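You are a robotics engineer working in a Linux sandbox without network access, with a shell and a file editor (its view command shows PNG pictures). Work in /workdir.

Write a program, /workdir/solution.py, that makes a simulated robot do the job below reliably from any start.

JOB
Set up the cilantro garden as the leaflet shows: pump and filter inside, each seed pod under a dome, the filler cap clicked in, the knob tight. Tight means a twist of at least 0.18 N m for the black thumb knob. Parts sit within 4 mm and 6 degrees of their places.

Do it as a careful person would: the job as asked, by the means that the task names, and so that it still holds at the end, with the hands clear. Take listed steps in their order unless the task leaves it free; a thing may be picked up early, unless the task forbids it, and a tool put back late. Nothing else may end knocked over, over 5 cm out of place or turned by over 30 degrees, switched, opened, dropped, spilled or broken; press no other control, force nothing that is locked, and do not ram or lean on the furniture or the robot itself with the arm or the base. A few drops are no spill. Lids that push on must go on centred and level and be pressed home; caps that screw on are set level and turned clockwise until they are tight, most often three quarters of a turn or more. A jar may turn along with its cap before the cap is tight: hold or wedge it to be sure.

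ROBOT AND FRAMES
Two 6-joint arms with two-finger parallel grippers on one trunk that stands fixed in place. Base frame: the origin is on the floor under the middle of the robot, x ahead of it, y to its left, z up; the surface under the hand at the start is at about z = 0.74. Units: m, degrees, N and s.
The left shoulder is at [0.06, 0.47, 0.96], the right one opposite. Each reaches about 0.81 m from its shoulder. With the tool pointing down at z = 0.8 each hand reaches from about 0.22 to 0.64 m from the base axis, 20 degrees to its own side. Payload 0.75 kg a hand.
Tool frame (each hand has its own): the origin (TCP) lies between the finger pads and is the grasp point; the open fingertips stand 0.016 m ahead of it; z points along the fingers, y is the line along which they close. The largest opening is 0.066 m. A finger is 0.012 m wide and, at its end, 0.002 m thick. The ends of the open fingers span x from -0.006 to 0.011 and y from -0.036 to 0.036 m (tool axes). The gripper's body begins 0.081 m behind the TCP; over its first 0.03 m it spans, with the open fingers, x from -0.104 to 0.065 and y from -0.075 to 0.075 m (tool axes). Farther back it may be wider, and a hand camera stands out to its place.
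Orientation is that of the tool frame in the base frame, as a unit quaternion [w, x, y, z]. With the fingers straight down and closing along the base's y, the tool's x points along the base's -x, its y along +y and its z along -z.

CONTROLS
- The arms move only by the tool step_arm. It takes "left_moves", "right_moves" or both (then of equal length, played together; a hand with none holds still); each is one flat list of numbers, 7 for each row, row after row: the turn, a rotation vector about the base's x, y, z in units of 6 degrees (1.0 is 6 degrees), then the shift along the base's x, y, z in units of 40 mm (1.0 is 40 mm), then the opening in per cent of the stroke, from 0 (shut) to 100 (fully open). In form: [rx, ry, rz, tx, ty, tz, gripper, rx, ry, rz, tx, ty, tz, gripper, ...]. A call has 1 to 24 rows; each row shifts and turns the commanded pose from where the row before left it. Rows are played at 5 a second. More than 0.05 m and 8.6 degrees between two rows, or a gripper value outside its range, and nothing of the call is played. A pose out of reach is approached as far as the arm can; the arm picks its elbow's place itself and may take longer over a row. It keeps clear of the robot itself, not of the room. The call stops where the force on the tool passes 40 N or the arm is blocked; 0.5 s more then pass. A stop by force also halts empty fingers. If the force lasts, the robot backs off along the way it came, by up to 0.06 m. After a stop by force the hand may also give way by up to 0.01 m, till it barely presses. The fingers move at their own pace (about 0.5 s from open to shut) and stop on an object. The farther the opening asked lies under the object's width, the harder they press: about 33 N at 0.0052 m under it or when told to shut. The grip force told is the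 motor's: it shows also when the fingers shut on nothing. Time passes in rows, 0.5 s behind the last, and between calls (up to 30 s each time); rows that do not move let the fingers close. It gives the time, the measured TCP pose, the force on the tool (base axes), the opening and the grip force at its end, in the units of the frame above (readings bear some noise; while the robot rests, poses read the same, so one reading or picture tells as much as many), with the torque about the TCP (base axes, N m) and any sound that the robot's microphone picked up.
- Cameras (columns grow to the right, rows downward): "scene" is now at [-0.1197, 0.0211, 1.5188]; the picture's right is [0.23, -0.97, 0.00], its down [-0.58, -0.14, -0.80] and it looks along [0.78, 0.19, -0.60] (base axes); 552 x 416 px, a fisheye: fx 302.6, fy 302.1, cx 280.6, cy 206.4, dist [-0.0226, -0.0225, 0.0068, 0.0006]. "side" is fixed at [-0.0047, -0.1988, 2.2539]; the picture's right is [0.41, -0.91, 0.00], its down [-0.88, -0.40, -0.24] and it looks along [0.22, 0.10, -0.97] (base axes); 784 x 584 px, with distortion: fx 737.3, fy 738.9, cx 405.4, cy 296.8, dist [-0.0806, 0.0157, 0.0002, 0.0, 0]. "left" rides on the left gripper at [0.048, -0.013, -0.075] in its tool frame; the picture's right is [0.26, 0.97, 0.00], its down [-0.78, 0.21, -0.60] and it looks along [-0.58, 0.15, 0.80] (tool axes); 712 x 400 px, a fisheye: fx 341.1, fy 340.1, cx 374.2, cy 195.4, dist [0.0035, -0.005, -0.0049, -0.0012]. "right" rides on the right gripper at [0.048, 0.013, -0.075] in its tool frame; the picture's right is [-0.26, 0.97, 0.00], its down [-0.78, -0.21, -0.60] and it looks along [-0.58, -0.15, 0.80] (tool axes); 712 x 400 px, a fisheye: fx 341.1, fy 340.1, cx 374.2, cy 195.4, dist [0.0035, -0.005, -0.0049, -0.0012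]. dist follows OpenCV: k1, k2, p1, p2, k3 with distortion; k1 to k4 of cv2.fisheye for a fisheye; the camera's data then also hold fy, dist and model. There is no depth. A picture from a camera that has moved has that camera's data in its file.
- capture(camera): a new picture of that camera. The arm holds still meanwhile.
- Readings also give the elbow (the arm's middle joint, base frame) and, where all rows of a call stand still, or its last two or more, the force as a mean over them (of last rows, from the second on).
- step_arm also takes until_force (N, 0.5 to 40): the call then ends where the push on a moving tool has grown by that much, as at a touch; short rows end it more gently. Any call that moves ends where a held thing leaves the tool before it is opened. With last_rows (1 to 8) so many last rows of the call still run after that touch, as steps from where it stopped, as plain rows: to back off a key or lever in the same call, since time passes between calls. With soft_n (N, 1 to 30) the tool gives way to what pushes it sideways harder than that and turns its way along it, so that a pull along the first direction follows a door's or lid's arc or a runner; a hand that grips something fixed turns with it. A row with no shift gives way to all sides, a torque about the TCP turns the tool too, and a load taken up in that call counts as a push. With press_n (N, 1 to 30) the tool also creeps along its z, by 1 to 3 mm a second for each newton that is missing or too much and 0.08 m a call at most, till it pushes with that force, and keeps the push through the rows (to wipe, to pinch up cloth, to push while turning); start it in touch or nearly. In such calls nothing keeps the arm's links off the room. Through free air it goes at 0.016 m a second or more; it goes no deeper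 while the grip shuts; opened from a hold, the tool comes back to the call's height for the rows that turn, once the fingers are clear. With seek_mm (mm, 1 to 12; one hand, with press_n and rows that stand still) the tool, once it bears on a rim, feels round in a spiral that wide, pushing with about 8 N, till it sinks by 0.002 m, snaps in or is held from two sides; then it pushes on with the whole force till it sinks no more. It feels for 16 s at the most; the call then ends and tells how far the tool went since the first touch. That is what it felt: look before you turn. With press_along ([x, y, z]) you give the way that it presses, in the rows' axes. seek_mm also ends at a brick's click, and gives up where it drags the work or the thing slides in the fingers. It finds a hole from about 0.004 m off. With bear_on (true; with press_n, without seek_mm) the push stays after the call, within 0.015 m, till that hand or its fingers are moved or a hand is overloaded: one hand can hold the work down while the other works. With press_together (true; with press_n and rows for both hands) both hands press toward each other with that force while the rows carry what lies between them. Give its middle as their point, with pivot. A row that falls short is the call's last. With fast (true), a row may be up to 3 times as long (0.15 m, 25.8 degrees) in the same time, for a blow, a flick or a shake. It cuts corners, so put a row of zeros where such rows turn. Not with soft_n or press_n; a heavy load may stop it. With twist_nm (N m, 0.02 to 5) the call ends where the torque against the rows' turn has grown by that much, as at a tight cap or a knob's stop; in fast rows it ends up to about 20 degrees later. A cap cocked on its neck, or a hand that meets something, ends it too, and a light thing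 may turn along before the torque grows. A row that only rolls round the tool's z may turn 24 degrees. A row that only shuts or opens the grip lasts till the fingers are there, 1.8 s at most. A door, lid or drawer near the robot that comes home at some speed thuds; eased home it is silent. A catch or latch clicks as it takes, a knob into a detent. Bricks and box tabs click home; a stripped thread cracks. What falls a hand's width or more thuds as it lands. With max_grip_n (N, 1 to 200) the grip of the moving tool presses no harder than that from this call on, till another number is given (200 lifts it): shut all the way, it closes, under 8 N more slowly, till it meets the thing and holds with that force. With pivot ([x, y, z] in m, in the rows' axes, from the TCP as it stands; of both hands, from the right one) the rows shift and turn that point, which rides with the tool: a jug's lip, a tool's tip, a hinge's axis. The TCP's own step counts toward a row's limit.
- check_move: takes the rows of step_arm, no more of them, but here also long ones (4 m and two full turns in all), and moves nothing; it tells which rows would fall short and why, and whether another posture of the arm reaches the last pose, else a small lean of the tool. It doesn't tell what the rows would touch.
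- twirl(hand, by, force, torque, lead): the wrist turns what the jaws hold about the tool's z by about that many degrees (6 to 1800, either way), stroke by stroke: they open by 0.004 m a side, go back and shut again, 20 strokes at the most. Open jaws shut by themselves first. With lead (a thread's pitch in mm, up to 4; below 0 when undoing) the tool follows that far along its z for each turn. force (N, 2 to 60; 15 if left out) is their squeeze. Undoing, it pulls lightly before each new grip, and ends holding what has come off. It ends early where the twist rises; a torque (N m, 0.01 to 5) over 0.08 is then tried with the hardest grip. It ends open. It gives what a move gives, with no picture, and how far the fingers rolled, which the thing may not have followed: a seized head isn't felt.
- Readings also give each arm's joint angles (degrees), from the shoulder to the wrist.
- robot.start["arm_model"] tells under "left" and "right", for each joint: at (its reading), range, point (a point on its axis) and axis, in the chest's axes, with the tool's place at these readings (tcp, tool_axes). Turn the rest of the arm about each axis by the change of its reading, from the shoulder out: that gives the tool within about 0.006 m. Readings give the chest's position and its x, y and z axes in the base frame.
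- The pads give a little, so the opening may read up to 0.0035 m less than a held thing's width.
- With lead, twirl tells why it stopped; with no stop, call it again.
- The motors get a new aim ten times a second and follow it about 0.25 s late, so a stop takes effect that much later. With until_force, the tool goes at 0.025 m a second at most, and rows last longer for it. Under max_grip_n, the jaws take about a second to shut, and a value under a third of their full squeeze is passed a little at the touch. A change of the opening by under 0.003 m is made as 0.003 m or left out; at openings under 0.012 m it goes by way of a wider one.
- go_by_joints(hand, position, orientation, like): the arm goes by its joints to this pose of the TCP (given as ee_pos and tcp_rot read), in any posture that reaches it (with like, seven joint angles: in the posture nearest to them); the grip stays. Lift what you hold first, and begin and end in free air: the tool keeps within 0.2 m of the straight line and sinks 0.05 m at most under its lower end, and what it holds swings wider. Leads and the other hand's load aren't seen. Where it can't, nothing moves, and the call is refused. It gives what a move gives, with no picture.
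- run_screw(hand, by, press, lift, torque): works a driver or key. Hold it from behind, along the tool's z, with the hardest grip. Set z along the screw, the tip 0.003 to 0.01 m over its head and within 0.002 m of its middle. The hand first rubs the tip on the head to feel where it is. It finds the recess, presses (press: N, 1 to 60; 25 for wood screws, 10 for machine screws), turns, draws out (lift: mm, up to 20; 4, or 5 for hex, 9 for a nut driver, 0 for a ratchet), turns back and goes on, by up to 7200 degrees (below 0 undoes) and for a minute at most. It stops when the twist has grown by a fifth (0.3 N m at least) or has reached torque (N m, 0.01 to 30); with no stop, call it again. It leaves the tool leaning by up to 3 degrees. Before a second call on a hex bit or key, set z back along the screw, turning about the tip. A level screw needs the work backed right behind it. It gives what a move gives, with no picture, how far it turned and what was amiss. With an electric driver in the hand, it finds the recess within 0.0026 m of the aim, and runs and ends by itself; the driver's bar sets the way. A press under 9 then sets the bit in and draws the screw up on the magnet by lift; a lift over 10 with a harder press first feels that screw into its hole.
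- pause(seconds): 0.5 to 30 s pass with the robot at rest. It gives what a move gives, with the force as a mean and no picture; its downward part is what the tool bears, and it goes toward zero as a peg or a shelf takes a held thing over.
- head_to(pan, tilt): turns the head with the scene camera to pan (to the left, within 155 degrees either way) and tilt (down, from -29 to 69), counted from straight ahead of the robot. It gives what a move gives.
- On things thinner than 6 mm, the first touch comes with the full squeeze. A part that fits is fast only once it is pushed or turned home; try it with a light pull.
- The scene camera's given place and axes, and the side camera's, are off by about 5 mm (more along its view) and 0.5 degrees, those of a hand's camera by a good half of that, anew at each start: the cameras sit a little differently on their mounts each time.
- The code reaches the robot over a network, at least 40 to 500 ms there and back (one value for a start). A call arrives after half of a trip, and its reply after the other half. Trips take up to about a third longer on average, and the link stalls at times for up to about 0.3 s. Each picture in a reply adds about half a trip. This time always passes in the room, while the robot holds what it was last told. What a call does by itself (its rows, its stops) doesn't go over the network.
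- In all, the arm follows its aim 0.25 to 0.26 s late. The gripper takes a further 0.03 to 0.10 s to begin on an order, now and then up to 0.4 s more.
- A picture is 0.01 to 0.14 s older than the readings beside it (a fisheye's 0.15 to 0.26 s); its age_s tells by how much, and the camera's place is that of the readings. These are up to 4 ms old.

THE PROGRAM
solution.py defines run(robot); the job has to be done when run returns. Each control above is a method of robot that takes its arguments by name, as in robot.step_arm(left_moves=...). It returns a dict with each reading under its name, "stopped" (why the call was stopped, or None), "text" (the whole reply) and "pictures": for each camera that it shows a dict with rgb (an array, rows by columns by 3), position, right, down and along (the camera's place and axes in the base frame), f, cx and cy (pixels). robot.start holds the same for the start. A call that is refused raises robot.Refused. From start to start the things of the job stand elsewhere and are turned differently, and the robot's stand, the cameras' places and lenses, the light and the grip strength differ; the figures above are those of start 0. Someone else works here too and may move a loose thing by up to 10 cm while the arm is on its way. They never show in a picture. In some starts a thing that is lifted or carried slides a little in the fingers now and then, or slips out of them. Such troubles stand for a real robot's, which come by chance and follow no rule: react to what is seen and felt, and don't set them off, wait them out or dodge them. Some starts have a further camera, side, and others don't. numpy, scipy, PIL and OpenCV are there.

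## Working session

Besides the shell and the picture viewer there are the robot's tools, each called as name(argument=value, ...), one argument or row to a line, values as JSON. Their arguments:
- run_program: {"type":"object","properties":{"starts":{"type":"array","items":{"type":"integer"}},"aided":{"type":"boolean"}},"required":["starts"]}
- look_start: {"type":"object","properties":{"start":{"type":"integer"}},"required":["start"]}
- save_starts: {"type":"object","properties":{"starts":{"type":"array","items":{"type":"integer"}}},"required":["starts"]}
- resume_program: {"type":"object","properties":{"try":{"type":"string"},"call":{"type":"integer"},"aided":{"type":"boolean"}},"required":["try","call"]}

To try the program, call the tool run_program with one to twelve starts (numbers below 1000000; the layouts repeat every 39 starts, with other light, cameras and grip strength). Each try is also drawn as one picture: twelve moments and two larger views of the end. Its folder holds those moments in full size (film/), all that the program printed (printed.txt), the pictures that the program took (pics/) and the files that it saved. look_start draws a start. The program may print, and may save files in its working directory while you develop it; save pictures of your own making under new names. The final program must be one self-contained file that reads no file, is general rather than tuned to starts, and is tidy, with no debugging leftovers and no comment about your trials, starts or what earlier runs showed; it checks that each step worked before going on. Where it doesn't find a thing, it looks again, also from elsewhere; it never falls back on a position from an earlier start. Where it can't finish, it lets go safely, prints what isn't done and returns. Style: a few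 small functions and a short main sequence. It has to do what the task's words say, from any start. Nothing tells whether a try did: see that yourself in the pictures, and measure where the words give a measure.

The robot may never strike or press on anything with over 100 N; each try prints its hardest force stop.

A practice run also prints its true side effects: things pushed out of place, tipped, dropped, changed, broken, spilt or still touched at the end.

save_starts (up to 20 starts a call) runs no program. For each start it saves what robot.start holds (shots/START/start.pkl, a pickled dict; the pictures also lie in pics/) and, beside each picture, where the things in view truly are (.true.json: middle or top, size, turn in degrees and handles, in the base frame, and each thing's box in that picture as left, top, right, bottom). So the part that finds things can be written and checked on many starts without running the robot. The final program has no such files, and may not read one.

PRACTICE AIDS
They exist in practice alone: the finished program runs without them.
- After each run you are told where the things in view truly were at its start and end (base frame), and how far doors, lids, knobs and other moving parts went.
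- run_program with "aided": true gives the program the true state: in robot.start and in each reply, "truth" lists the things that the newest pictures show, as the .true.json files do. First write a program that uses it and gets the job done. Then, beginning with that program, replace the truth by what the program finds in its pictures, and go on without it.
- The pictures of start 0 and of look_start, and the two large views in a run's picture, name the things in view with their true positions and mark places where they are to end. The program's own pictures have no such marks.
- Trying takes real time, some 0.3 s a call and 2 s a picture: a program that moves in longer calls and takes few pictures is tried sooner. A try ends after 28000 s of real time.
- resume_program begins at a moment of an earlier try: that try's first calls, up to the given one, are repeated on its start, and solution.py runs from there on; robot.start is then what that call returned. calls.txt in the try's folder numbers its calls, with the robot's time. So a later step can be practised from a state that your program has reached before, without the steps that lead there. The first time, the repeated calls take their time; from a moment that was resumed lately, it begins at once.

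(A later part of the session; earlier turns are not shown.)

run_program(
  starts=[0,1,2,3,4,5,6,7,8,9,10,11],
  aided=true,
)

```text
start 0: the program ran to its end; ended at 874 s after 483 calls; force stops 0; side effects: herb deck is still touched; picture: runs/016_start0/film.png
truly, at the start (base frame, m): garden tank middle [0.57, 0.008, 0.78], turned 179.0 degrees; water pump middle [0.346, 0.507, 0.762], turned 147.0 degrees; blue filter middle [0.366, 0.145, 0.759], turned -172.0 degrees; green deck middle [0.276, 0.041, 0.755], turned -87.0 degrees; net basket middle [0.563, -0.118, 0.762], turned -110.0 degrees; cilantro seed pod middle [0.37, -0.42, 0.764], turned 2.0 degrees; clear dome middle [0.415, -0.107, 0.759], turned 64.0 degrees; net basket middle [0.603, -0.268, 0.762], turned -125.0 degrees; cilantro seed pod middle [0.584, -0.423, 0.764], turned -41.0 degrees; clear dome middle [0.408, -0.254, 0.759], turned -40.0 degrees; net basket middle [0.479, -0.395, 0.762], turned -3.0 degrees; cilantro seed pod middle [0.473, -0.329, 0.764], turned -31.0 degrees; clear dome middle [0.26, -0.254, 0.759], turned 86.0 degrees; net basket middle [0.524, -0.191, 0.762], turned -57.0 degrees; cilantro seed pod middle [0.486, -0.127, 0.764], turned -118.0 degrees; clear dome middle [0.324, -0.158, 0.759], turned -176.0 degrees
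truly, at the end (base frame, m): garden tank middle [0.316, 0.024, 0.78], turned -96.0 degrees; water pump middle [0.302, 0.038, 0.774], turned 84.0 degrees; blue filter middle [0.298, 0.001, 0.771], turned 85.0 degrees; green deck middle [0.109, -0.003, 0.848], turned 91.0 degrees; net basket middle [0.563, -0.118, 0.762], turned -110.0 degrees; cilantro seed pod middle [0.37, -0.42, 0.764], turned 2.0 degrees; clear dome middle [0.415, -0.107, 0.759], turned 64.0 degrees; net basket middle [0.603, -0.268, 0.762], turned -125.0 degrees; cilantro seed pod middle [0.584, -0.423, 0.764], turned -41.0 degrees; clear dome middle [0.408, -0.254, 0.759], turned -40.0 degrees; net basket middle [0.491, -0.416, 0.762], turned -39.0 degrees; cilantro seed pod middle [0.473, -0.329, 0.764], turned -31.0 degrees; clear dome middle [0.26, -0.254, 0.759], turned 86.0 degrees; net basket middle [0.524, -0.191, 0.762], turned -57.0 degrees; cilantro seed pod middle [0.486, -0.127, 0.764], turned -118.0 degrees; clear dome middle [0.386, -0.342, 0.759], turned 155.0 degrees

start 1: the program ran to its end; ended at 923 s after 496 calls; force stops 0; side effects: herb deck is still touched; picture: runs/016_start1/film.png
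truly, at the start (base frame, m): garden tank middle [0.572, 0.009, 0.78], turned 8.0 degrees; water pump middle [0.338, 0.187, 0.762], turned -63.0 degrees; blue filter middle [0.327, 0.27, 0.759], turned -154.0 degrees; green deck middle [0.338, -0.02, 0.755], turned -87.0 degrees; net basket middle [0.575, -0.141, 0.762], turned -5.0 degrees; cilantro seed pod middle [0.462, -0.289, 0.764], turned -46.0 degrees; clear dome middle [0.407, -0.23, 0.759], turned -90.0 degrees; net basket middle [0.269, -0.444, 0.762], turned -46.0 degrees; cilantro seed pod middle [0.683, -0.162, 0.764], turned -15.0 degrees; clear dome middle [0.443, -0.151, 0.759], turned 90.0 degrees; net basket middle [0.436, -0.36, 0.762], turned -165.0 degrees; cilantro seed pod middle [0.524, -0.297, 0.764], turned 82.0 degrees; clear dome middle [0.444, -0.458, 0.759], turned -84.0 degrees; net basket middle [0.56, -0.484, 0.762], turned 73.0 degrees; cilantro seed pod middle [0.501, -0.115, 0.764], turned 168.0 degrees; clear dome middle [0.272, -0.239, 0.759], turned -150.0 degrees
truly, at the end (base frame, m): garden tank middle [0.322, 0.013, 0.78], turned 93.0 degrees; water pump middle [0.338, 0.003, 0.774], turned -87.0 degrees; blue filter middle [0.335, 0.038, 0.771], turned -87.0 degrees; green deck middle [0.113, -0.006, 0.848], turned 90.0 degrees; net basket middle [0.575, -0.141, 0.762], turned -5.0 degrees; cilantro seed pod middle [0.52, -0.251, 0.751], turned -47.0 degrees; clear dome middle [0.407, -0.23, 0.759], turned -90.0 degrees; net basket middle [0.269, -0.444, 0.762], turned -46.0 degrees; cilantro seed pod middle [0.683, -0.162, 0.764], turned -15.0 degrees; clear dome middle [0.443, -0.151, 0.759], turned 90.0 degrees; cilantro seed pod middle [0.524, -0.297, 0.764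], turned 82.0 degrees; clear dome middle [0.444, -0.458, 0.759], turned -84.0 degrees; net basket middle [0.56, -0.484, 0.762], turned 73.0 degrees; cilantro seed pod middle [0.501, -0.115, 0.764], turned 168.0 degrees; clear dome middle [0.272, -0.239, 0.759], turned -150.0 degrees; level stick middle [0.356, 0.41, 0.768], turned 74.0 degrees

start 2: the program ran to its end; ended at 901 s after 498 calls; force stops 0; side effects: herb deck is still touched; picture: runs/016_start2/film.png
truly, at the start (base frame, m): garden tank middle [0.59, 0.084, 0.78], turned 97.0 degrees; water pump middle [0.406, 0.168, 0.762], turned 151.0 degrees; blue filter middle [0.294, 0.364, 0.759], turned 95.0 degrees; green deck middle [0.301, 0.114, 0.755], turned -88.0 degrees; net basket middle [0.483, -0.367, 0.762], turned -166.0 degrees; cilantro seed pod middle [0.534, -0.442, 0.764], turned -130.0 degrees; clear dome middle [0.627, -0.169, 0.759], turned 68.0 degrees; net basket middle [0.556, -0.364, 0.762], turned 65.0 degrees; cilantro seed pod middle [0.658, -0.245, 0.764], turned 80.0 degrees; clear dome middle [0.524, -0.238, 0.759], turned 145.0 degrees; net basket middle [0.331, -0.108, 0.762], turned -127.0 degrees; cilantro seed pod middle [0.248, -0.126, 0.764], turned -78.0 degrees; clear dome middle [0.337, -0.334, 0.759], turned 48.0 degrees; net basket middle [0.447, -0.135, 0.762], turned 56.0 degrees; cilantro seed pod middle [0.552, -0.164, 0.764], turned 17.0 degrees; clear dome middle [0.408, 0.039, 0.759], turned -8.0 degrees
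truly, at the end (base frame, m): garden tank middle [0.324, 0.013, 0.78], turned 93.0 degrees; water pump middle [0.34, 0.001, 0.774], turned -89.0 degrees; blue filter middle [0.338, 0.037, 0.771], turned -88.0 degrees; green deck middle [0.115, -0.008, 0.848], turned 91.0 degrees; net basket middle [0.493, -0.365, 0.762], turned -166.0 degrees; cilantro seed pod middle [0.534, -0.442, 0.764], turned -130.0 degrees; clear dome middle [0.627, -0.169, 0.759], turned 68.0 degrees; net basket middle [0.556, -0.364, 0.762], turned 65.0 degrees; cilantro seed pod middle [0.658, -0.245, 0.764], turned 80.0 degrees; clear dome middle [0.524, -0.238, 0.759], turned 145.0 degrees; net basket middle [0.425, -0.289, 0.762], turned -159.0 degrees; cilantro seed pod middle [0.35, -0.234, 0.764], turned -92.0 degrees; clear dome middle [0.337, -0.334, 0.759], turned 48.0 degrees; net basket middle [0.4, -0.412, 0.762], turned 25.0 degrees; cilantro seed pod middle [0.552, -0.164, 0.764], turned 17.0 degrees; clear dome middle [0.3, -0.43, 0.759], turned 71.0 degrees

start 3: the program did not end by itself; ended at 69 s after 48 calls; force stops 0; side effects: none; picture: runs/016_start3/film.png
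truly, at the start (base frame, m): garden tank middle [0.621, -0.083, 0.78], turned -171.0 degrees; water pump middle [0.446, 0.06, 0.762], turned -176.0 degrees; blue filter middle [0.357, 0.156, 0.759], turned -42.0 degrees; green deck middle [0.354, -0.133, 0.755], turned -95.0 degrees; net basket middle [0.533, -0.218, 0.762], turned 45.0 degrees; cilantro seed pod middle [0.47, -0.241, 0.764], turned 148.0 degrees; clear dome middle [0.6, -0.378, 0.759], turned 48.0 degrees; net basket middle [0.331, -0.366, 0.762], turned 161.0 degrees; cilantro seed pod middle [0.251, -0.327, 0.764], turned -14.0 degrees; clear dome middle [0.491, -0.348, 0.759], turned 8.0 degrees; net basket middle [0.591, -0.289, 0.762], turned 159.0 degrees; cilantro seed pod middle [0.5, -0.45, 0.764], turned 62.0 degrees; clear dome middle [0.416, -0.407, 0.759], turned -91.0 degrees; net basket middle [0.5, -0.519, 0.762], turned 45.0 degrees; cilantro seed pod middle [0.578, -0.641, 0.764], turned -131.0 degrees; clear dome middle [0.411, -0.519, 0.759], turned -45.0 degrees
truly, at the end (base frame, m): garden tank middle [0.621, -0.083, 0.78], turned -171.0 degrees; water pump middle [0.446, 0.06, 0.762], turned -176.0 degrees; blue filter middle [0.357, 0.156, 0.759], turned -42.0 degrees; green deck middle [0.354, -0.133, 0.755], turned -95.0 degrees; net basket middle [0.533, -0.218, 0.762], turned 45.0 degrees; cilantro seed pod middle [0.47, -0.241, 0.764], turned 148.0 degrees; clear dome middle [0.6, -0.378, 0.759], turned 48.0 degrees; net basket middle [0.331, -0.366, 0.762], turned 161.0 degrees; cilantro seed pod middle [0.251, -0.327, 0.764], turned -14.0 degrees; clear dome middle [0.491, -0.348, 0.759], turned 8.0 degrees; net basket middle [0.591, -0.289, 0.762], turned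 159.0 degrees; cilantro seed pod middle [0.5, -0.45, 0.764], turned 62.0 degrees; clear dome middle [0.416, -0.407, 0.759], turned -91.0 degrees; net basket middle [0.5, -0.519, 0.762], turned 45.0 degrees; cilantro seed pod middle [0.578, -0.641, 0.764], turned -131.0 degrees; clear dome middle [0.411, -0.519, 0.759], turned -45.0 degrees

start 4: the program ran to its end; ended at 817 s after 409 calls; force stops 0; side effects: herb deck is still touched; picture: runs/016_start4/film.png
truly, at the start (base frame, m): garden tank middle [0.468, 0.085, 0.78], turned -95.0 degrees; water pump middle [0.357, 0.365, 0.762], turned 67.0 degrees; blue filter middle [0.339, 0.506, 0.759], turned 59.0 degrees; green deck middle [0.307, 0.08, 0.755], turned -90.0 degrees; net basket middle [0.621, 0.056, 0.762], turned 148.0 degrees; cilantro seed pod middle [0.595, -0.183, 0.764], turned -114.0 degrees; clear dome middle [0.259, -0.268, 0.759], turned -160.0 degrees; net basket middle [0.441, -0.228, 0.762], turned 47.0 degrees; cilantro seed pod middle [0.37, -0.109, 0.764], turned -126.0 degrees; clear dome middle [0.464, -0.444, 0.759], turned -49.0 degrees; net basket middle [0.393, -0.304, 0.762], turned 156.0 degrees; cilantro seed pod middle [0.62, -0.381, 0.764], turned 158.0 degrees; clear dome middle [0.595, -0.087, 0.759], turned -42.0 degrees; net basket middle [0.472, -0.152, 0.762], turned -63.0 degrees; cilantro seed pod middle [0.451, -0.353, 0.764], turned 6.0 degrees; clear dome middle [0.284, -0.156, 0.759], turned -20.0 degrees
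truly, at the end (base frame, m): garden tank middle [0.32, 0.018, 0.78], turned -93.0 degrees; water pump middle [0.306, 0.031, 0.774], turned 86.0 degrees; blue filter middle [0.303, -0.004, 0.771], turned 87.0 degrees; green deck middle [0.119, -0.01, 0.848], turned 90.0 degrees; net basket middle [0.621, 0.056, 0.762], turned 148.0 degrees; cilantro seed pod middle [0.595, -0.183, 0.764], turned -114.0 degrees; clear dome middle [0.259, -0.268, 0.759], turned -160.0 degrees; net basket middle [0.404, -0.206, 0.762], turned 57.0 degrees; cilantro seed pod middle [0.378, -0.395, 0.764], turned -156.0 degrees; clear dome middle [0.464, -0.444, 0.759], turned -49.0 degrees; net basket middle [0.393, -0.304, 0.762], turned 156.0 degrees; cilantro seed pod middle [0.62, -0.381, 0.764], turned 158.0 degrees; clear dome middle [0.595, -0.087, 0.759], turned -42.0 degrees; net basket middle [0.472, -0.152, 0.762], turned -63.0 degrees; cilantro seed pod middle [0.451, -0.353, 0.764], turned 6.0 degrees; clear dome middle [0.52, -0.284, 0.759], turned -49.0 degrees

start 5: the program ran to its end; ended at 768 s after 400 calls; force stops 0; side effects: herb deck is still touched; picture: runs/016_start5/film.png
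truly, at the start (base frame, m): garden tank middle [0.584, 0.098, 0.78], turned -142.0 degrees; water pump middle [0.64, 0.347, 0.762], turned 179.0 degrees; blue filter middle [0.369, 0.315, 0.759], turned 12.0 degrees; green deck middle [0.33, 0.055, 0.755], turned -83.0 degrees; net basket middle [0.379, -0.206, 0.762], turned -128.0 degrees; cilantro seed pod middle [0.431, -0.108, 0.764], turned -177.0 degrees; clear dome middle [0.586, -0.207, 0.759], turned -127.0 degrees; net basket middle [0.327, -0.37, 0.762], turned -59.0 degrees; cilantro seed pod middle [0.362, -0.131, 0.764], turned -37.0 degrees; clear dome middle [0.242, -0.28, 0.759], turned -17.0 degrees; net basket middle [0.426, -0.28, 0.762], turned -145.0 degrees; cilantro seed pod middle [0.594, -0.079, 0.764], turned -92.0 degrees; clear dome middle [0.598, -0.364, 0.759], turned 139.0 degrees; net basket middle [0.505, -0.268, 0.762], turned -20.0 degrees; cilantro seed pod middle [0.503, -0.172, 0.764], turned 136.0 degrees; clear dome middle [0.267, -0.146, 0.759], turned 158.0 degrees
truly, at the end (base frame, m): garden tank middle [0.312, 0.024, 0.78], turned -92.0 degrees; water pump middle [0.297, 0.037, 0.774], turned -92.0 degrees; blue filter middle [0.296, 0.001, 0.771], turned -92.0 degrees; green deck middle [0.11, -0.007, 0.848], turned 90.0 degrees; net basket middle [0.384, -0.199, 0.762], turned -109.0 degrees; cilantro seed pod middle [0.431, -0.108, 0.764], turned -177.0 degrees; clear dome middle [0.586, -0.207, 0.759], turned -127.0 degrees; net basket middle [0.327, -0.37, 0.762], turned -59.0 degrees; cilantro seed pod middle [0.421, -0.374, 0.764], turned -66.0 degrees; clear dome middle [0.242, -0.28, 0.759], turned -17.0 degrees; net basket middle [0.426, -0.28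, 0.762], turned -145.0 degrees; cilantro seed pod middle [0.594, -0.079, 0.764], turned -92.0 degrees; clear dome middle [0.598, -0.364, 0.759], turned 139.0 degrees; net basket middle [0.505, -0.268, 0.762], turned -20.0 degrees; cilantro seed pod middle [0.503, -0.172, 0.764], turned 136.0 degrees; clear dome middle [0.436, -0.462, 0.759], turned 129.0 degrees

start 6: the program ran to its end; ended at 1045 s after 484 calls; force stops 0; side effects: herb deck is still touched; picture: runs/016_start6/film.png
truly, at the start (base frame, m): garden tank middle [0.613, 0.088, 0.78], turned 87.0 degrees; water pump middle [0.321, 0.383, 0.762], turned 113.0 degrees; blue filter middle [0.493, 0.187, 0.759], turned -118.0 degrees; green deck middle [0.344, 0.164, 0.755], turned -91.0 degrees; net basket middle [0.586, -0.18, 0.762], turned -86.0 degrees; cilantro seed pod middle [0.294, -0.358, 0.764], turned 51.0 degrees; clear dome middle [0.387, -0.038, 0.759], turned 17.0 degrees; net basket middle [0.62, -0.12, 0.762], turned -176.0 degrees; cilantro seed pod middle [0.345, -0.297, 0.764], turned 44.0 degrees; clear dome middle [0.459, -0.223, 0.759], turned 138.0 degrees; net basket middle [0.476, -0.464, 0.762], turned -174.0 degrees; cilantro seed pod middle [0.548, -0.266, 0.764], turned 85.0 degrees; clear dome middle [0.658, -0.201, 0.759], turned -174.0 degrees; net basket middle [0.541, -0.384, 0.762], turned -30.0 degrees; cilantro seed pod middle [0.36, -0.195, 0.764], turned -148.0 degrees; clear dome middle [0.386, -0.12, 0.759], turned -70.0 degrees
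truly, at the end (base frame, m): garden tank middle [0.327, 0.018, 0.78], turned 88.0 degrees; water pump middle [0.341, 0.006, 0.774], turned -92.0 degrees; blue filter middle [0.343, 0.042, 0.771], turned -92.0 degrees; green deck middle [0.119, -0.005, 0.848], turned 90.0 degrees; net basket middle [0.586, -0.18, 0.762], turned -86.0 degrees; cilantro seed pod middle [0.294, -0.358, 0.764], turned 51.0 degrees; clear dome middle [0.376, -0.406, 0.759], turned -119.0 degrees; net basket middle [0.62, -0.12, 0.762], turned -176.0 degrees; cilantro seed pod middle [0.345, -0.297, 0.764], turned 44.0 degrees; clear dome middle [0.459, -0.223, 0.759], turned 138.0 degrees; net basket middle [0.476, -0.464, 0.762], turned -174.0 degrees; cilantro seed pod middle [0.548, -0.266, 0.764], turned 85.0 degrees; clear dome middle [0.658, -0.201, 0.759], turned -174.0 degrees; net basket middle [0.552, -0.389, 0.762], turned 149.0 degrees; cilantro seed pod middle [0.36, -0.195, 0.764], turned -148.0 degrees; clear dome middle [0.435, -0.322, 0.759], turned -100.0 degrees

start 7: the program ran to its end; ended at 813 s after 444 calls; force stops 0; side effects: herb deck is still touched; picture: runs/016_start7/film.png
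truly, at the start (base frame, m): garden tank middle [0.451, -0.106, 0.78], turned -93.0 degrees; water pump middle [0.268, 0.146, 0.762], turned -20.0 degrees; blue filter middle [0.254, 0.286, 0.759], turned -171.0 degrees; green deck middle [0.276, -0.125, 0.755], turned -94.0 degrees; net basket middle [0.379, -0.302, 0.762], turned -98.0 degrees; cilantro seed pod middle [0.488, -0.422, 0.764], turned 23.0 degrees; clear dome middle [0.636, -0.195, 0.759], turned -125.0 degrees; net basket middle [0.37, -0.514, 0.762], turned -108.0 degrees; cilantro seed pod middle [0.32, -0.36, 0.764], turned -157.0 degrees; clear dome middle [0.24, -0.444, 0.759], turned 107.0 degrees; net basket middle [0.598, -0.3, 0.762], turned -19.0 degrees; cilantro seed pod middle [0.621, -0.448, 0.764], turned -164.0 degrees; clear dome middle [0.559, -0.452, 0.759], turned -105.0 degrees; net basket middle [0.514, -0.627, 0.762], turned 97.0 degrees; cilantro seed pod middle [0.582, -0.557, 0.764], turned -34.0 degrees; clear dome middle [0.388, -0.39, 0.759], turned -57.0 degrees
truly, at the end (base frame, m): garden tank middle [0.328, 0.032, 0.78], turned -92.0 degrees; water pump middle [0.313, 0.045, 0.774], turned -92.0 degrees; blue filter middle [0.312, 0.008, 0.771], turned -92.0 degrees; green deck middle [0.117, -0.007, 0.848], turned 91.0 degrees; net basket middle [0.388, -0.291, 0.762], turned -106.0 degrees; cilantro seed pod middle [0.488, -0.422, 0.764], turned 23.0 degrees; clear dome middle [0.636, -0.195, 0.759], turned -125.0 degrees; net basket middle [0.37, -0.514, 0.762], turned -108.0 degrees; cilantro seed pod middle [0.32, -0.36, 0.764], turned -157.0 degrees; clear dome middle [0.24, -0.444, 0.759], turned 107.0 degrees; net basket middle [0.598, -0.3,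 0.762], turned -19.0 degrees; cilantro seed pod middle [0.621, -0.448, 0.764], turned -164.0 degrees; clear dome middle [0.559, -0.452, 0.759], turned -105.0 degrees; net basket middle [0.514, -0.627, 0.762], turned 97.0 degrees; cilantro seed pod middle [0.582, -0.557, 0.764], turned -34.0 degrees; clear dome middle [0.388, -0.39, 0.759], turned -57.0 degrees

start 8: the program did not end by itself; ended at 66 s after 48 calls; force stops 0; side effects: none; picture: runs/016_start8/film.png
truly, at the start (base frame, m): garden tank middle [0.45, 0.036, 0.78], turned -92.0 degrees; water pump middle [0.324, 0.259, 0.762], turned -94.0 degrees; blue filter middle [0.524, 0.471, 0.759], turned -43.0 degrees; green deck middle [0.3, 0.023, 0.755], turned -88.0 degrees; net basket middle [0.554, -0.217, 0.762], turned 62.0 degrees; cilantro seed pod middle [0.624, 0.131, 0.764], turned 65.0 degrees; clear dome middle [0.455, -0.228, 0.759], turned -26.0 degrees; net basket middle [0.581, 0.024, 0.762], turned -76.0 degrees; cilantro seed pod middle [0.511, -0.346, 0.764], turned -161.0 degrees; clear dome middle [0.356, -0.252, 0.759], turned -73.0 degrees; net basket middle [0.575, -0.321, 0.762], turned 167.0 degrees; cilantro seed pod middle [0.551, -0.396, 0.764], turned -12.0 degrees; clear dome middle [0.63, -0.135, 0.759], turned 38.0 degrees; net basket middle [0.538, -0.452, 0.762], turned 15.0 degrees; cilantro seed pod middle [0.345, -0.329, 0.764], turned -112.0 degrees; clear dome middle [0.277, -0.304, 0.759], turned 145.0 degrees
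truly, at the end (base frame, m): garden tank middle [0.45, 0.036, 0.78], turned -92.0 degrees; water pump middle [0.324, 0.259, 0.762], turned -94.0 degrees; blue filter middle [0.524, 0.471, 0.759], turned -43.0 degrees; green deck middle [0.3, 0.023, 0.755], turned -88.0 degrees; net basket middle [0.554, -0.217, 0.762], turned 62.0 degrees; cilantro seed pod middle [0.624, 0.131, 0.764], turned 65.0 degrees; clear dome middle [0.455, -0.228, 0.759], turned -26.0 degrees; net basket middle [0.581, 0.024, 0.762], turned -76.0 degrees; cilantro seed pod middle [0.511, -0.346, 0.764], turned -161.0 degrees; clear dome middle [0.356, -0.252, 0.759], turned -73.0 degrees; net basket middle [0.575, -0.321, 0.762], turned 167.0 degrees; cilantro seed pod middle [0.551, -0.396, 0.764], turned -12.0 degrees; clear dome middle [0.63, -0.135, 0.759], turned 38.0 degrees; net basket middle [0.538, -0.452, 0.762], turned 15.0 degrees; cilantro seed pod middle [0.345, -0.329, 0.764], turned -112.0 degrees; clear dome middle [0.277, -0.304, 0.759], turned 145.0 degrees

start 9: the program ran to its end; ended at 662 s after 324 calls; force stops 0; side effects: herb deck is still touched; picture: runs/016_start9/film.png
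truly, at the start (base frame, m): garden tank middle [0.427, 0.03, 0.78], turned -90.0 degrees; water pump middle [0.633, 0.193, 0.762], turned -51.0 degrees; blue filter middle [0.228, 0.486, 0.759], turned 164.0 degrees; green deck middle [0.249, 0.027, 0.755], turned -95.0 degrees; net basket middle [0.453, -0.238, 0.762], turned -133.0 degrees; cilantro seed pod middle [0.388, -0.378, 0.764], turned -36.0 degrees; clear dome middle [0.569, -0.04, 0.759], turned -158.0 degrees; net basket middle [0.544, -0.423, 0.762], turned -66.0 degrees; cilantro seed pod middle [0.472, -0.161, 0.764], turned -2.0 degrees; clear dome middle [0.265, -0.349, 0.759], turned 147.0 degrees; net basket middle [0.49, -0.345, 0.762], turned -137.0 degrees; cilantro seed pod middle [0.55, -0.131, 0.764], turned 22.0 degrees; clear dome middle [0.373, -0.231, 0.759], turned -66.0 degrees; net basket middle [0.39, -0.505, 0.762], turned 77.0 degrees; cilantro seed pod middle [0.412, -0.154, 0.764], turned -168.0 degrees; clear dome middle [0.291, -0.223, 0.759], turned -69.0 degrees
truly, at the end (base frame, m): garden tank middle [0.327, 0.035, 0.78], turned -88.0 degrees; water pump middle [0.311, 0.047, 0.774], turned -88.0 degrees; blue filter middle [0.312, 0.01, 0.771], turned -88.0 degrees; green deck middle [0.112, -0.011, 0.848], turned 91.0 degrees; net basket middle [0.453, -0.238, 0.762], turned -133.0 degrees; cilantro seed pod middle [0.388, -0.378, 0.764], turned -36.0 degrees; clear dome middle [0.569, -0.04, 0.759], turned -158.0 degrees; net basket middle [0.544, -0.423, 0.762], turned -66.0 degrees; cilantro seed pod middle [0.472, -0.161, 0.764], turned -2.0 degrees; clear dome middle [0.265, -0.349, 0.759], turned 147.0 degrees; net basket middle [0.497, -0.355, 0.762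], turned 75.0 degrees; cilantro seed pod middle [0.55, -0.131, 0.764], turned 22.0 degrees; clear dome middle [0.373, -0.231, 0.759], turned -66.0 degrees; net basket middle [0.39, -0.505, 0.762], turned 77.0 degrees; cilantro seed pod middle [0.412, -0.154, 0.764], turned -168.0 degrees; clear dome middle [0.291, -0.223, 0.759], turned -69.0 degrees

start 10: the program ran to its end; ended at 976 s after 471 calls; force stops 0; side effects: herb deck is still touched; picture: runs/016_start10/film.png
truly, at the start (base frame, m): garden tank middle [0.535, 0.086, 0.78], turned -8.0 degrees; water pump middle [0.588, 0.311, 0.762], turned -64.0 degrees; blue filter middle [0.394, 0.536, 0.759], turned 116.0 degrees; green deck middle [0.288, 0.034, 0.755], turned -89.0 degrees; net basket middle [0.596, -0.187, 0.762], turned 116.0 degrees; cilantro seed pod middle [0.522, -0.114, 0.764], turned -66.0 degrees; clear dome middle [0.334, -0.161, 0.759], turned -115.0 degrees; net basket middle [0.256, -0.176, 0.762], turned -175.0 degrees; cilantro seed pod middle [0.517, -0.046, 0.764], turned -128.0 degrees; clear dome middle [0.633, -0.085, 0.759], turned -96.0 degrees; net basket middle [0.604, -0.361, 0.762], turned -123.0 degrees; cilantro seed pod middle [0.53, -0.199, 0.764], turned -121.0 degrees; clear dome middle [0.278, -0.434, 0.759], turned -176.0 degrees; net basket middle [0.416, -0.105, 0.762], turned -170.0 degrees; cilantro seed pod middle [0.571, -0.448, 0.764], turned 153.0 degrees; clear dome middle [0.381, -0.297, 0.759], turned -112.0 degrees
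truly, at the end (base frame, m): garden tank middle [0.321, 0.013, 0.78], turned 86.0 degrees; water pump middle [0.335, 0.0, 0.774], turned -94.0 degrees; blue filter middle [0.338, 0.036, 0.771], turned -94.0 degrees; green deck middle [0.112, -0.006, 0.848], turned 90.0 degrees; net basket middle [0.596, -0.187, 0.762], turned 116.0 degrees; cilantro seed pod middle [0.522, -0.114, 0.764], turned -66.0 degrees; clear dome middle [0.479, -0.331, 0.759], turned -145.0 degrees; net basket middle [0.401, -0.394, 0.762], turned 140.0 degrees; cilantro seed pod middle [0.517, -0.046, 0.764], turned -128.0 degrees; clear dome middle [0.633, -0.085, 0.759], turned -96.0 degrees; net basket middle [0.604, -0.361, 0.762], turned -123.0 degrees; cilantro seed pod middle [0.53, -0.199, 0.764], turned -121.0 degrees; clear dome middle [0.278, -0.434, 0.759], turned -176.0 degrees; net basket middle [0.452, -0.167, 0.762], turned -44.0 degrees; cilantro seed pod middle [0.571, -0.448, 0.764], turned 153.0 degrees; clear dome middle [0.381, -0.297, 0.759], turned -112.0 degrees

start 11: the program did not end by itself; ended at 66 s after 48 calls; force stops 0; side effects: none; picture: runs/016_start11/film.png
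truly, at the start (base frame, m): garden tank middle [0.497, 0.039, 0.78], turned 3.0 degrees; water pump middle [0.269, 0.422, 0.762], turned -92.0 degrees; blue filter middle [0.2, 0.24, 0.759], turned 45.0 degrees; green deck middle [0.234, 0.0, 0.755], turned -86.0 degrees; net basket middle [0.458, -0.147, 0.762], turned 47.0 degrees; cilantro seed pod middle [0.264, -0.457, 0.764], turned 5.0 degrees; clear dome middle [0.533, -0.28, 0.759], turned 79.0 degrees; net basket middle [0.295, -0.237, 0.762], turned 160.0 degrees; cilantro seed pod middle [0.395, -0.215, 0.764], turned 180.0 degrees; clear dome middle [0.408, -0.402, 0.759], turned 79.0 degrees; net basket middle [0.542, -0.492, 0.762], turned -1.0 degrees; cilantro seed pod middle [0.457, -0.475, 0.764], turned 5.0 degrees; clear dome middle [0.359, -0.128, 0.759], turned -163.0 degrees; net basket middle [0.508, -0.425, 0.762], turned -87.0 degrees; cilantro seed pod middle [0.532, -0.357, 0.764], turned -125.0 degrees; clear dome middle [0.22, -0.312, 0.759], turned -93.0 degrees
truly, at the end (base frame, m): garden tank middle [0.497, 0.039, 0.78], turned 3.0 degrees; water pump middle [0.269, 0.422, 0.762], turned -92.0 degrees; blue filter middle [0.2, 0.24, 0.759], turned 45.0 degrees; green deck middle [0.234, 0.0, 0.755], turned -86.0 degrees; net basket middle [0.458, -0.147, 0.762], turned 47.0 degrees; cilantro seed pod middle [0.264, -0.457, 0.764], turned 5.0 degrees; clear dome middle [0.533, -0.28, 0.759], turned 79.0 degrees; net basket middle [0.295, -0.237, 0.762], turned 160.0 degrees; cilantro seed pod middle [0.395, -0.215, 0.764], turned 180.0 degrees; clear dome middle [0.408, -0.402, 0.759], turned 79.0 degrees; net basket middle [0.542, -0.492, 0.762], turned -1.0 degrees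; cilantro seed pod middle [0.457, -0.475, 0.764], turned 5.0 degrees; clear dome middle [0.359, -0.128, 0.759], turned -163.0 degrees; net basket middle [0.508, -0.425, 0.762], turned -87.0 degrees; cilantro seed pod middle [0.532, -0.357, 0.764], turned -125.0 degrees; clear dome middle [0.22, -0.312, 0.759], turned -93.0 degrees
```

```bash
cd /workdir/runs; for s in 3 8 11; do echo == $s; ls 016_start$s | head -8 | tr '\n' ' '; cat 016_start$s/printed.txt | tail -5; tail -5 016_start$s/log.txt; done; cut -c1-190 016_start9/log.txt | head -75; tail -qn1 016*/log.txt
```

```text
== 3
calls.txt film film.png log.txt pics printed.txt solution.py spy.txt    new keys {'taken': ''}
   new keys {'left_mean force': '[0.32, 0.28, 1.06]', 'right_mean force': '[1.77, 1.15, 0.86]'}
== 8
calls.txt film film.png log.txt pics printed.txt solution.py spy.txt    new keys {'taken': ''}
   new keys {'left_mean force': '[-0.17, 0.07, 1.09]', 'right_mean force': '[1.35, 0.87, 1.23]'}
== 11
calls.txt film film.png log.txt pics printed.txt solution.py spy.txt    new keys {'taken': ''}
   new keys {'left_mean force': '[0.07, 0.12, 1.09]', 'right_mean force': '[1.52, -0.1, 0.85]'}
   new keys {'taken': ''}
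   new keys {'left_mean force': '[0.41, 0.11, 1.32]', 'right_mean force': '[1.34, 0.62, 1.1]'}
  48    62 step    ===== surveyed cpu 69
     deck<252 28 740 y-95 l0> tank<431 31 740 y-90 l0> lamp<481 373 740 y-95 l0> post<372 431 747 y-0 l90> gauge<331 215 740 y0 l0> cap<250 251 740 y0 l0> filter<232 488 740 y164 l0> pump<63
     [-0.5  0.3 -0.1  1.9 -1.   0.5 -0.1  0.4  0.  -0.2 -0.   0.  -0.2  0.4  1.7]
     [ 0.1  0.1 -0.1 -0.7 -1.  -1.1 -0.3  0.3 -0.   0.1 -0.  -0.  -1.  -0.1  1.1]
  48    62 step    ===== pump cpu 69
  48    62 plan    deck <252 28 740 y-95 l0> cost 0.0 ('left', '<248 28 771 y-5 l180>', 0.014)
  52   129 locate  deck share 0.87 [-0.6 -0.4 1.6 | -0.3 0.0 -0.1]
  57   141 grip    deck left gap 13.5 grip 33.1 [-0.7 0.1 -0.9 | 0.1 -0.0 -0.1]
  61   149 hold    deck share 0.88 [-0.3 -0.2 -0.2 | -0.4 -0.2 -0.0]
  68   164 pulls   ((-0-0.0571j), 0) <431 31 740 y-90 l0> <326 31 740 y-90 l0> <326 31 740 y-90 l0> ['gauge'] left
  72   190 locate  gauge share 0.86 [0.1 0.4 -0.4 | 0.0 -0.1 0.0]
  77   202 grip    gauge left gap 22.5 grip 32.4 [1.4 -0.5 -0.3 | 0.1 0.1 -0.1]
  81   208 hold    gauge share 0.78 [-0.0 0.6 -0.0 | 0.4 0.2 0.0]
  88   220 pulls   ((-0-0.0571j), 0) <431 31 740 y-90 l0> <326 31 740 y-90 l0> <326 31 740 y-90 l0> [] left
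  91   232 locate  tank share 0.85 [-0.4 0.4 -0.1 | -0.1 0.3 -0.2]
  95   240 pull    [16.7 6.4 1.6 | -0.0 -0.7 0.9] gap 5.7 F [ 8.5 -4.5 -1.5] 
 101   251 locate  tank share 0.65 [4.7 4.9 0.3 | 0.0 -0.0 1.5]
 101   251 plan    pump <638 194 740 y129 l0> cost 5.2 ('left', '<634 199 776 y-51 l160>', 0.034)
 104   261 locate  pump share 0.91 [-2.0 1.4 -0.6 | -0.0 -0.0 -0.1]
 108   267 grip    pump left gap 33.0 grip 32.6 [-0.4 -0.1 0.3 | 0.2 0.3 0.2]
 112   274 hold    pump share 0.78 [-0.2 -0.1 -0.2 | 0.0 0.3 0.1]
 112   274 locate  tank share 0.81 [-0.0 0.0 0.3 | -0.1 0.0 0.0]
 115   278 over    pump to home (2.1 1.7 18.1 | 7.0 -5.6 0.2) to aim (0.1 -0.3 -0.1 | 0.1 -0.1 0.2) gap 33.0 F [-0.7  2.1 -0.8] 
 116   282 in      pump to home (1.1 0.1 3.9 | 0.0 -0.0 -0.1) to aim (1.1 0.1 -1.1 | 0.0 -0.0 -0.1) gap 33.0 F [ 3.  -3.7 -2.7] 
 117   285 in      pump to home (-0.3 0.4 3.0 | 0.1 0.2 -0.2) to aim (-0.3 0.4 3.0 | 0.1 0.2 -0.2) gap 33.0 F [-0.78  2.96 13.74] 
 120   288 hold    pump share 0.74 [-0.1 -0.4 -3.2 | -0.2 0.4 0.0]
 120   288 locate  tank share 0.83 [-0.0 0.1 0.1 | -0.1 0.0 0.0]
 122   291 over    pump to home (2.6 1.2 18.5 | 6.9 -5.6 0.1) to aim (0.6 -0.7 0.4 | -0.1 -0.1 0.1) gap 33.0 F [-1.2  3.4 -0.5] 
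 123   295 in      pump to home (-0.2 0.4 2.5 | 0.3 -0.0 -0.1) to aim (-0.2 0.4 -2.5 | 0.3 -0.0 -0.1) gap 33.0 F [ 2.3 -3.  -2.3] 
 124   297 in      pump to home (-0.8 0.8 0.1 | 0.2 0.1 -0.0) to aim (-0.8 0.8 0.1 | 0.2 0.1 -0.0) gap 33.0 F [0.06 1.76 9.36] 
 130   306 locate  pump share 0.82 [-0.9 -1.1 0.1 | -1.2 0.9 0.0]
 130   306 locate  tank share 0.75 [-0.1 0.2 0.2 | -0.1 0.1 -0.1]
 130   306 step    ===== filter cpu 94
 130   306 plan    filter <232 488 740 y164 l0> cost 1.8 ('left', '<236 487 781 y164 l170>', 0.034)
 133   313 locate  filter share 0.77 [0.3 0.1 0.3 | -0.1 -0.0 -0.2]
 140   324 grip    filter left gap 33.3 grip 12.0 [3.9 -0.5 2.3 | -0.1 -0.7 0.2]
 145   335 hold    filter share 0.86 [0.1 1.1 0.3 | 1.8 -0.2 0.3]
 145   335 locate  tank share 0.63 [-0.2 0.2 -0.0 | -0.1 -0.0 -0.0]
 147   338 over    filter to home (-2.5 -1.5 16.2 | -6.1 9.4 0.1) to aim (-0.4 0.6 -1.1 | -0.1 0.4 0.1) gap 33.3 F [-1.6  4.2  1.3] 
 148   341 in      filter to home (0.1 -0.0 3.1 | -0.3 -0.3 0.0) to aim (0.1 -0.0 -1.9 | -0.3 -0.3 0.0) gap 33.3 F [ 2.  -3.8 -0.8] 
 149   343 in      filter to home (-0.2 -0.5 -0.5 | -0.4 0.1 -0.2) to aim (-0.2 -0.5 -0.5 | -0.4 0.1 -0.2) gap 33.3 F [-0.48  2.09 10.44] 
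 155   352 locate  filter share 0.73 [-0.2 0.5 0.3 | 0.7 -0.0 -0.7]
 155   352 locate  tank share 0.77 [-0.2 0.5 -0.3 | -0.1 -0.0 -0.1]
 155   352 step    ===== deck cpu 96
 155   352 plan    deck <114 -1 833 y-90 l0> cost 0.0 ('left', '<116 -1 864 y180 l180>', 0.014)
 158   358 locate  deck share 0.77 [0.7 0.2 1.9 | -0.1 0.1 -0.1]
 162   364 grip    deck left gap 13.5 grip 33.1 [-0.8 0.6 -2.2 | -0.1 -0.1 -0.4]
 166   371 hold    deck share 0.81 [-0.0 0.1 -0.3 | -0.2 -0.0 -0.1]
 166   371 locate  tank share 0.00 [0.0 0.0 0.0 | 0.0 0.0 0.0]
Trouble: the tank is not where it was
 168   376 locate  tank share 0.61 [1.0 -0.4 0.3 | 0.0 -0.0 0.0]
 172   386 hold    deck share 0.86 [-0.1 0.1 -2.7 | -0.1 0.1 -0.1]
 179   396 map     22 things
 179   396 plan    deck <116 -1 833 y90 l0> cost 0.0 ('left', '<114 -1 864 y-0 l180>', 0.014)
 182   402 locate  deck share 0.72 [-0.1 -0.1 1.7 | -0.3 -0.0 -0.0]
 185   407 grip    deck left gap 13.5 grip 33.1 [0.7 0.5 0.9 | 0.2 0.0 0.1]
 190   418 hold    deck share 0.84 [-0.0 0.2 -0.1 | 0.1 -0.1 -0.0]
 190   418 locate  tank share 0.00 [0.0 0.0 0.0 | 0.0 0.0 -0.0]
Trouble: the tank is not where it was
 192   424 locate  tank share 0.62 [-0.2 -0.0 0.3 | 0.0 -0.0 0.1]
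 196   434 hold    deck share 0.86 [0.0 0.1 -4.3 | -0.1 -0.1 0.1]
 203   442 map     22 things
 203   442 plan    deck <115 -1 833 y90 l0> cost 0.0 ('left', '<113 -1 864 y-0 l180>', 0.014)
 206   446 locate  deck share 0.71 [0.2 -0.2 1.8 | -0.4 -0.0 -0.0]
 210   454 grip    deck left gap 13.5 grip 33.3 [0.1 0.1 -1.4 | -0.1 -0.1 0.3]
 215   464 hold    deck share 0.83 [0.4 0.1 -0.5 | 0.0 -0.2 0.1]
 215   464 locate  tank share 0.00 [0.0 0.0 0.0 | 0.0 0.0 -0.0]
Trouble: the tank is not where it was
 217   469 locate  tank share 0.61 [-0.1 -0.1 0.3 | 0.0 -0.0 -0.0]
 221   481 hold    deck share 0.87 [-0.2 0.1 -3.1 | -0.2 0.1 0.1]
 229   491 map     22 things
 229   491 plan    deck <114 -2 833 y90 l0> cost 0.0 ('left', '<112 -2 864 y-0 l180>', 0.014)
 232   497 locate  deck share 0.72 [-0.1 -0.1 1.3 | -0.3 0.1 0.0]
END call 483 clock 874 real time 3256 cpu 170
END call 496 clock 922 real time 3116 cpu 153
END call 471 clock 975 real time 3287 cpu 158
   new keys {'left_mean force': '[0.07, 0.12, 1.09]', 'right_mean force': '[1.52, -0.1, 0.85]'}
END call 498 clock 901 real time 3243 cpu 165
   new keys {'left_mean force': '[0.32, 0.28, 1.06]', 'right_mean force': '[1.77, 1.15, 0.86]'}
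END call 409 clock 816 real time 2957 cpu 143
END call 400 clock 768 real time 2885 cpu 147
END call 484 clock 1044 real time 3401 cpu 156
END call 444 clock 813 real time 3015 cpu 147
   new keys {'left_mean force': '[-0.17, 0.07, 1.09]', 'right_mean force': '[1.35, 0.87, 1.23]'}
END call 324 clock 662 real time 2362 cpu 127
```

```bash
cd /workdir/runs; for s in 0 1 2 4 5 6 7 10; do echo "== $s"; sed '/===== deck/q' 016_start$s/log.txt | grep -E 'Trouble|call |pull  |found| in  |gave|locate  tank share 0.[0-6]' | sed -E 's/to aim.*gap/gap/' | cut -c1-150; done; cd ../dev; . ~/.env; python sh.py 016_start9 166 190 s=1
```

```text
== 0
 134   227 pull    [14.2 8.5 0.0 | 0.7 -1.0 1.3] gap 5.7 F [ 7.6 -3.9 -4.5] 
 140   240 locate  tank share 0.68 [6.6 10.2 -0.0 | -0.0 0.0 2.6]
 147   263 pull    [10.7 7.0 1.9 | 1.9 -0.8 -0.1] gap 6.6 F [ 4.9  1.3 -1.4] 
 153   274 locate  tank share 0.66 [-1.4 1.7 0.2 | 0.0 -0.0 0.2]
 160   290 pull    [-0.5 8.9 -1.3 | 1.5 0.6 -0.1] gap 5.9 F [-5.7  9.7  4.6] 
 166   301 locate  tank share 0.62 [2.7 0.7 0.1 | 0.0 -0.0 0.6]
 173   317 pull    [6.4 4.1 -0.0 | 0.4 -0.3 -0.5] gap 5.9 F [ 5.6 -0.8 -1.9] 
 179   329 locate  tank share 0.63 [2.9 5.1 0.1 | 0.0 -0.0 -0.5]
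Trouble: the pump is not where it was
 184   339 locate  tank share 0.64 [0.1 -0.0 0.1 | 0.0 -0.0 -0.0]
 193   354 found   pump <299 451 740 y146 l0> 0.62
 207   381 in      pump to home (0.4 0.7 4.7 | -0.3 0.2 0.0) gap 43.1 F [-2.9  2.9  0.7] 
 208   384 in      pump to home (0.5 0.3 -1.0 | -0.3 0.3 0.1) gap 43.1 F [-0.3  -0.95  7.26] 
 228   420 in      filter to home (2.3 -4.2 8.7 | -0.2 -0.1 -0.2) gap 33.2 F [-2.4  5.3  6.8] 
 234   431 in      filter to home (1.5 -0.4 3.5 | -0.3 0.0 0.0) gap 33.0 F [-2.6  3.9  2.5] 
 235   433 in      filter to home (1.5 0.3 2.8 | -0.2 -0.3 0.1) gap 33.0 F [-0.32 -0.37 14.94] 
 238   436 locate  tank share 0.69 [-2.7 0.7 -0.2 | 0.1 -0.1 -0.2]
 241   443 in      filter to home (-1.1 -0.5 2.6 | -0.1 0.2 -0.1) gap 33.0 F [-0.1  3.7  0.7] 
 242   445 in      filter to home (-0.5 -0.4 -0.3 | -0.0 0.1 -0.1) gap 33.0 F [ 0.1   1.74 10.92] 
== 1
 120   225 pull    [22.6 11.8 -1.8 | 1.7 -1.9 2.1] gap 5.8 F [2.2 7.8 1.1] 
 126   236 locate  tank share 0.60 [9.8 11.6 -0.1 | -0.0 -0.0 3.5]
 135   259 pull    [13.3 8.1 -1.6 | 2.3 -1.6 -0.1] gap 6.7 F [ 5.5 -0.7 -3.4] 
 141   270 locate  tank share 0.57 [-2.6 4.1 0.0 | 0.0 -0.0 0.4]
 149   289 pull    [1.2 -10.0 -0.8 | -1.1 0.8 -0.8] gap 11.8 F [ -5.8 -14.2   9. ] 
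 156   302 locate  tank share 0.57 [4.3 -5.9 -0.0 | -0.0 -0.0 -0.3]
 172   334 in      pump to home (-0.3 0.5 3.4 | 0.2 0.2 0.0) gap 43.0 F [-1.1  1.3  0.2] 
 173   337 in      pump to home (0.6 -0.3 -0.9 | -0.1 0.2 0.0) gap 43.0 F [-0.16 -0.33  9.11] 
 193   368 locate  tank share 0.64 [-0.4 -0.8 -0.4 | -0.5 -0.1 -0.4]
 196   375 in      filter to home (1.5 0.4 2.5 | -0.0 -0.3 0.3) gap 33.1 F [-2.   4.4  1.3] 
 197   378 in      filter to home (0.7 -0.2 -0.6 | -0.2 0.0 0.2) gap 33.1 F [-0.11  1.3  10.1 ] 
== 2
 193   334 pull    [18.0 12.6 -1.0 | 2.1 -1.1 2.2] gap 6.0 F [ 6.2 -0.5 -5. ] 
 199   344 locate  tank share 0.61 [-4.3 3.2 -0.1 | 0.0 -0.0 3.2]
 207   365 pull    [12.7 -7.4 0.4 | -1.9 -1.2 -0.4] gap 5.9 F [ 5.4  2.8 -2.7] 
 213   375 locate  tank share 0.61 [4.3 -6.2 -0.1 | -0.0 -0.0 -3.1]
 230   411 in      pump to home (-0.7 -0.2 3.0 | -0.1 0.2 0.1) gap 43.2 F [-1.   2.9  0.5] 
 231   414 in      pump to home (-0.6 -0.1 -0.6 | 0.1 0.1 0.1) gap 43.2 F [ 0.68 -2.66  7.09] 
 255   462 in      filter to home (0.2 0.8 10.7 | 0.4 -0.3 -0.3) gap 33.1 F [ 1.9 -1.4  0. ] 
 262   473 in      filter to home (0.1 -0.1 4.5 | 0.1 -0.2 -0.0) gap 33.1 F [ 3.5 -5.  -1.5] 
 263   475 in      filter to home (-0.1 0.3 -0.6 | 0.2 -0.3 0.1) gap 33.1 F [ 1.65 -0.8  10.24] 
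== 4
 115   216 pull    [28.6 15.0 -0.6 | 0.3 -1.1 2.3] gap 5.7 F [ 8.  -0.7 -7. ] 
 121   228 locate  tank share 0.62 [-18.8 -6.7 0.1 | 0.0 -0.0 -0.2]
 128   247 pull    [2.3 0.9 1.2 | -0.1 -0.5 -0.9] gap 5.9 F [ 6.  -3.5 -2.2] 
 134   258 locate  tank share 0.59 [-0.8 3.2 0.0 | 0.0 -0.0 -1.8]
 148   290 in      pump to home (0.1 1.0 4.4 | 0.4 0.1 0.2) gap 43.1 F [-1.6  2.   4.7] 
 149   293 in      pump to home (-0.4 0.9 4.1 | 0.2 0.3 0.2) gap 43.1 F [-1.3   1.06 16.65] 
 157   307 in      pump to home (0.3 0.4 2.7 | -0.0 0.1 -0.1) gap 43.1 F [-2.7  2.3 -0.1] 
 158   310 in      pump to home (-0.2 -0.3 -0.8 | -0.1 0.5 0.1) gap 43.1 F [-1.39  0.31  9.63] 
 175   346 locate  tank share 0.61 [0.1 -0.1 0.3 | -0.2 -0.1 -0.1]
 178   353 in      filter to home (0.3 0.1 3.7 | 0.2 -0.1 0.1) gap 33.3 F [ 1.  -4.6 -1.6] 
 179   356 in      filter to home (0.1 0.4 0.6 | 0.2 0.0 -0.0) gap 33.3 F [-0.09  0.39 10.83] 
== 5
 111   194 locate  tank share 0.12 [6.4 -8.8 0.4 | 0.1 0.1 1.0]
 113   200 locate  tank share 0.64 [-66.1 68.1 -0.1 | -0.0 0.0 2.5]
 120   221 pull    [34.5 19.1 -1.2 | 1.2 -1.2 3.3] gap 12.1 F [ 5.1 10.1  4.1] 
 126   233 locate  tank share 0.64 [-9.6 -7.0 -0.0 | 0.0 -0.0 1.9]
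 133   252 pull    [4.8 5.6 0.5 | 1.9 -1.2 -0.8] gap 7.0 F [ 2.7  1.5 -3.8] 
 139   262 locate  tank share 0.62 [-12.3 -1.3 0.0 | -0.0 -0.0 -2.9]
 155   300 in      pump to home (-2.5 2.8 11.2 | -0.1 0.4 -0.0) gap 33.1 F [-4.   7.2  7.4] 
 163   311 in      pump to home (-1.6 2.9 11.7 | 0.3 -0.2 -0.4) gap 33.1 F [-1.3  0.3 13.3] 
 171   324 in      pump to home (-0.9 -0.5 3.0 | -0.2 0.1 -0.1) gap 33.1 F [ 0.5 -1.1  1. ] 
 172   326 in      pump to home (-0.1 -0.8 0.7 | -0.1 0.2 0.2) gap 33.1 F [ 0.4  -0.85 12.33] 
 192   366 in      filter to home (1.1 -5.0 8.7 | 0.2 -0.1 -0.5) gap 33.1 F [-3.3  4.3  5.2] 
 199   378 in      filter to home (-0.3 -0.1 1.7 | -0.0 0.0 -0.3) gap 33.1 F [ 0.3 -0.2  1.3] 
 200   381 in      filter to home (-0.7 0.1 -0.8 | -0.0 0.0 -0.1) gap 33.1 F [-0.58 -0.75 11.01] 
== 6
 129   264 locate  tank share 0.14 [-0.3 -0.4 -0.0 | -0.0 0.1 -0.5]
 131   270 locate  tank share 0.69 [-90.8 35.9 0.1 | 0.0 -0.0 -1.7]
 139   293 pull    [22.5 12.4 0.3 | 0.8 -1.1 1.6] gap 5.7 F [2.4 7.6 3. ] 
 145   304 locate  tank share 0.61 [-2.1 -1.6 0.0 | 0.0 -0.0 0.9]
 152   323 pull    [6.8 0.8 -1.0 | 0.0 -0.6 -0.3] gap 5.7 F [ 6.1 -5.1 -2. ] 
 158   335 locate  tank share 0.62 [1.7 1.8 0.1 | 0.0 -0.0 0.7]
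 171   366 locate  tank share 0.66 [-0.1 -0.0 -0.2 | 0.1 -0.1 -0.0]
 175   376 in      pump to home (-0.0 -0.5 4.4 | -0.1 0.0 0.2) gap 43.2 F [-2.4  3.7 -0.3] 
 176   380 in      pump to home (-0.2 0.3 -1.4 | 0.2 -0.2 0.3) gap 43.2 F [-0.67 -1.16  6.36] 
 195   421 in      filter to home (2.4 0.9 1.6 | 0.2 -0.3 0.2) gap 33.3 F [-1.7  4.4  0.2] 
 196   424 in      filter to home (0.9 -0.1 -0.2 | -0.4 -0.0 0.2) gap 33.3 F [ 0.48  0.   11.85] 
== 7
 150   263 pull    [21.5 -20.0 -0.8 | -1.4 -0.4 -2.1] gap 6.0 F [  0.9 -10.4   3. ] 
 156   274 locate  tank share 0.66 [-1.6 5.5 -0.0 | 0.0 -0.0 -1.4]
 172   305 in      pump to home (0.3 0.7 4.5 | 0.3 0.1 0.4) gap 43.4 F [-0.4  0.1  0.5] 
 173   308 in      pump to home (-0.7 -0.0 -1.0 | 0.3 -0.0 0.1) gap 43.4 F [ 0.31 -1.18  8.03] 
 196   351 in      filter to home (-0.6 -3.8 11.3 | -0.6 0.8 0.1) gap 33.3 F [ 3.5 -3.   1.9] 
 202   360 in      filter to home (0.7 0.5 1.3 | 0.3 -0.4 -0.1) gap 33.3 F [ 1.6 -4.2 -2.8] 
 203   363 in      filter to home (0.3 -0.1 -0.9 | 0.0 0.0 -0.3) gap 33.3 F [0.13 1.72 9.9 ] 
== 10
 116   215 pull    [22.3 13.7 -0.5 | 1.5 -1.3 1.4] gap 11.8 F [1.9 9.2 2.1] 
 122   227 locate  tank share 0.60 [9.5 6.1 -0.1 | -0.0 0.0 1.9]
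 125   238 locate  tank share 0.13 [-1.0 0.9 -0.1 | 0.2 0.1 -0.2]
 127   244 locate  tank share 0.61 [52.9 -7.9 -0.0 | -0.0 0.0 -0.3]
 136   268 pull    [24.2 10.0 -1.2 | 1.0 -1.2 2.1] gap 5.9 F [ 7.8 -3.1 -4.9] 
 142   282 locate  tank share 0.60 [-1.4 6.5 0.0 | -0.0 -0.0 2.5]
 149   303 pull    [15.1 11.2 -1.1 | 2.1 -1.0 0.3] gap 7.0 F [ 4.7 -1.8 -3.7] 
 155   314 locate  tank share 0.61 [-5.4 0.8 0.1 | 0.0 -0.0 1.2]
 162   332 pull    [-1.5 -7.4 0.4 | -0.8 0.9 -0.9] gap 5.9 F [-7.9 -9.9  8.8] 
 168   344 locate  tank share 0.65 [7.0 -2.0 0.0 | 0.0 -0.0 -0.1]
 182   377 in      pump to home (0.2 0.3 3.3 | -0.3 -0.1 -0.0) gap 43.0 F [-1.7  3.3  0.4] 
 183   379 in      pump to home (0.4 0.2 -1.2 | -0.3 0.3 -0.1) gap 43.0 F [-0.67  0.45  7.12] 
 203   425 locate  tank share 0.56 [0.3 -0.2 -0.3 | -0.1 -0.1 0.1]
 208   436 in      filter to home (-0.5 -0.4 -0.5 | -0.5 0.3 0.1) gap 33.3 F [-2.5  4.4  0.4] 
 209   439 in      filter to home (0.3 0.7 -0.6 | -0.1 0.1 0.0) gap 33.3 F [ 0.27  1.24 14.87] 
```

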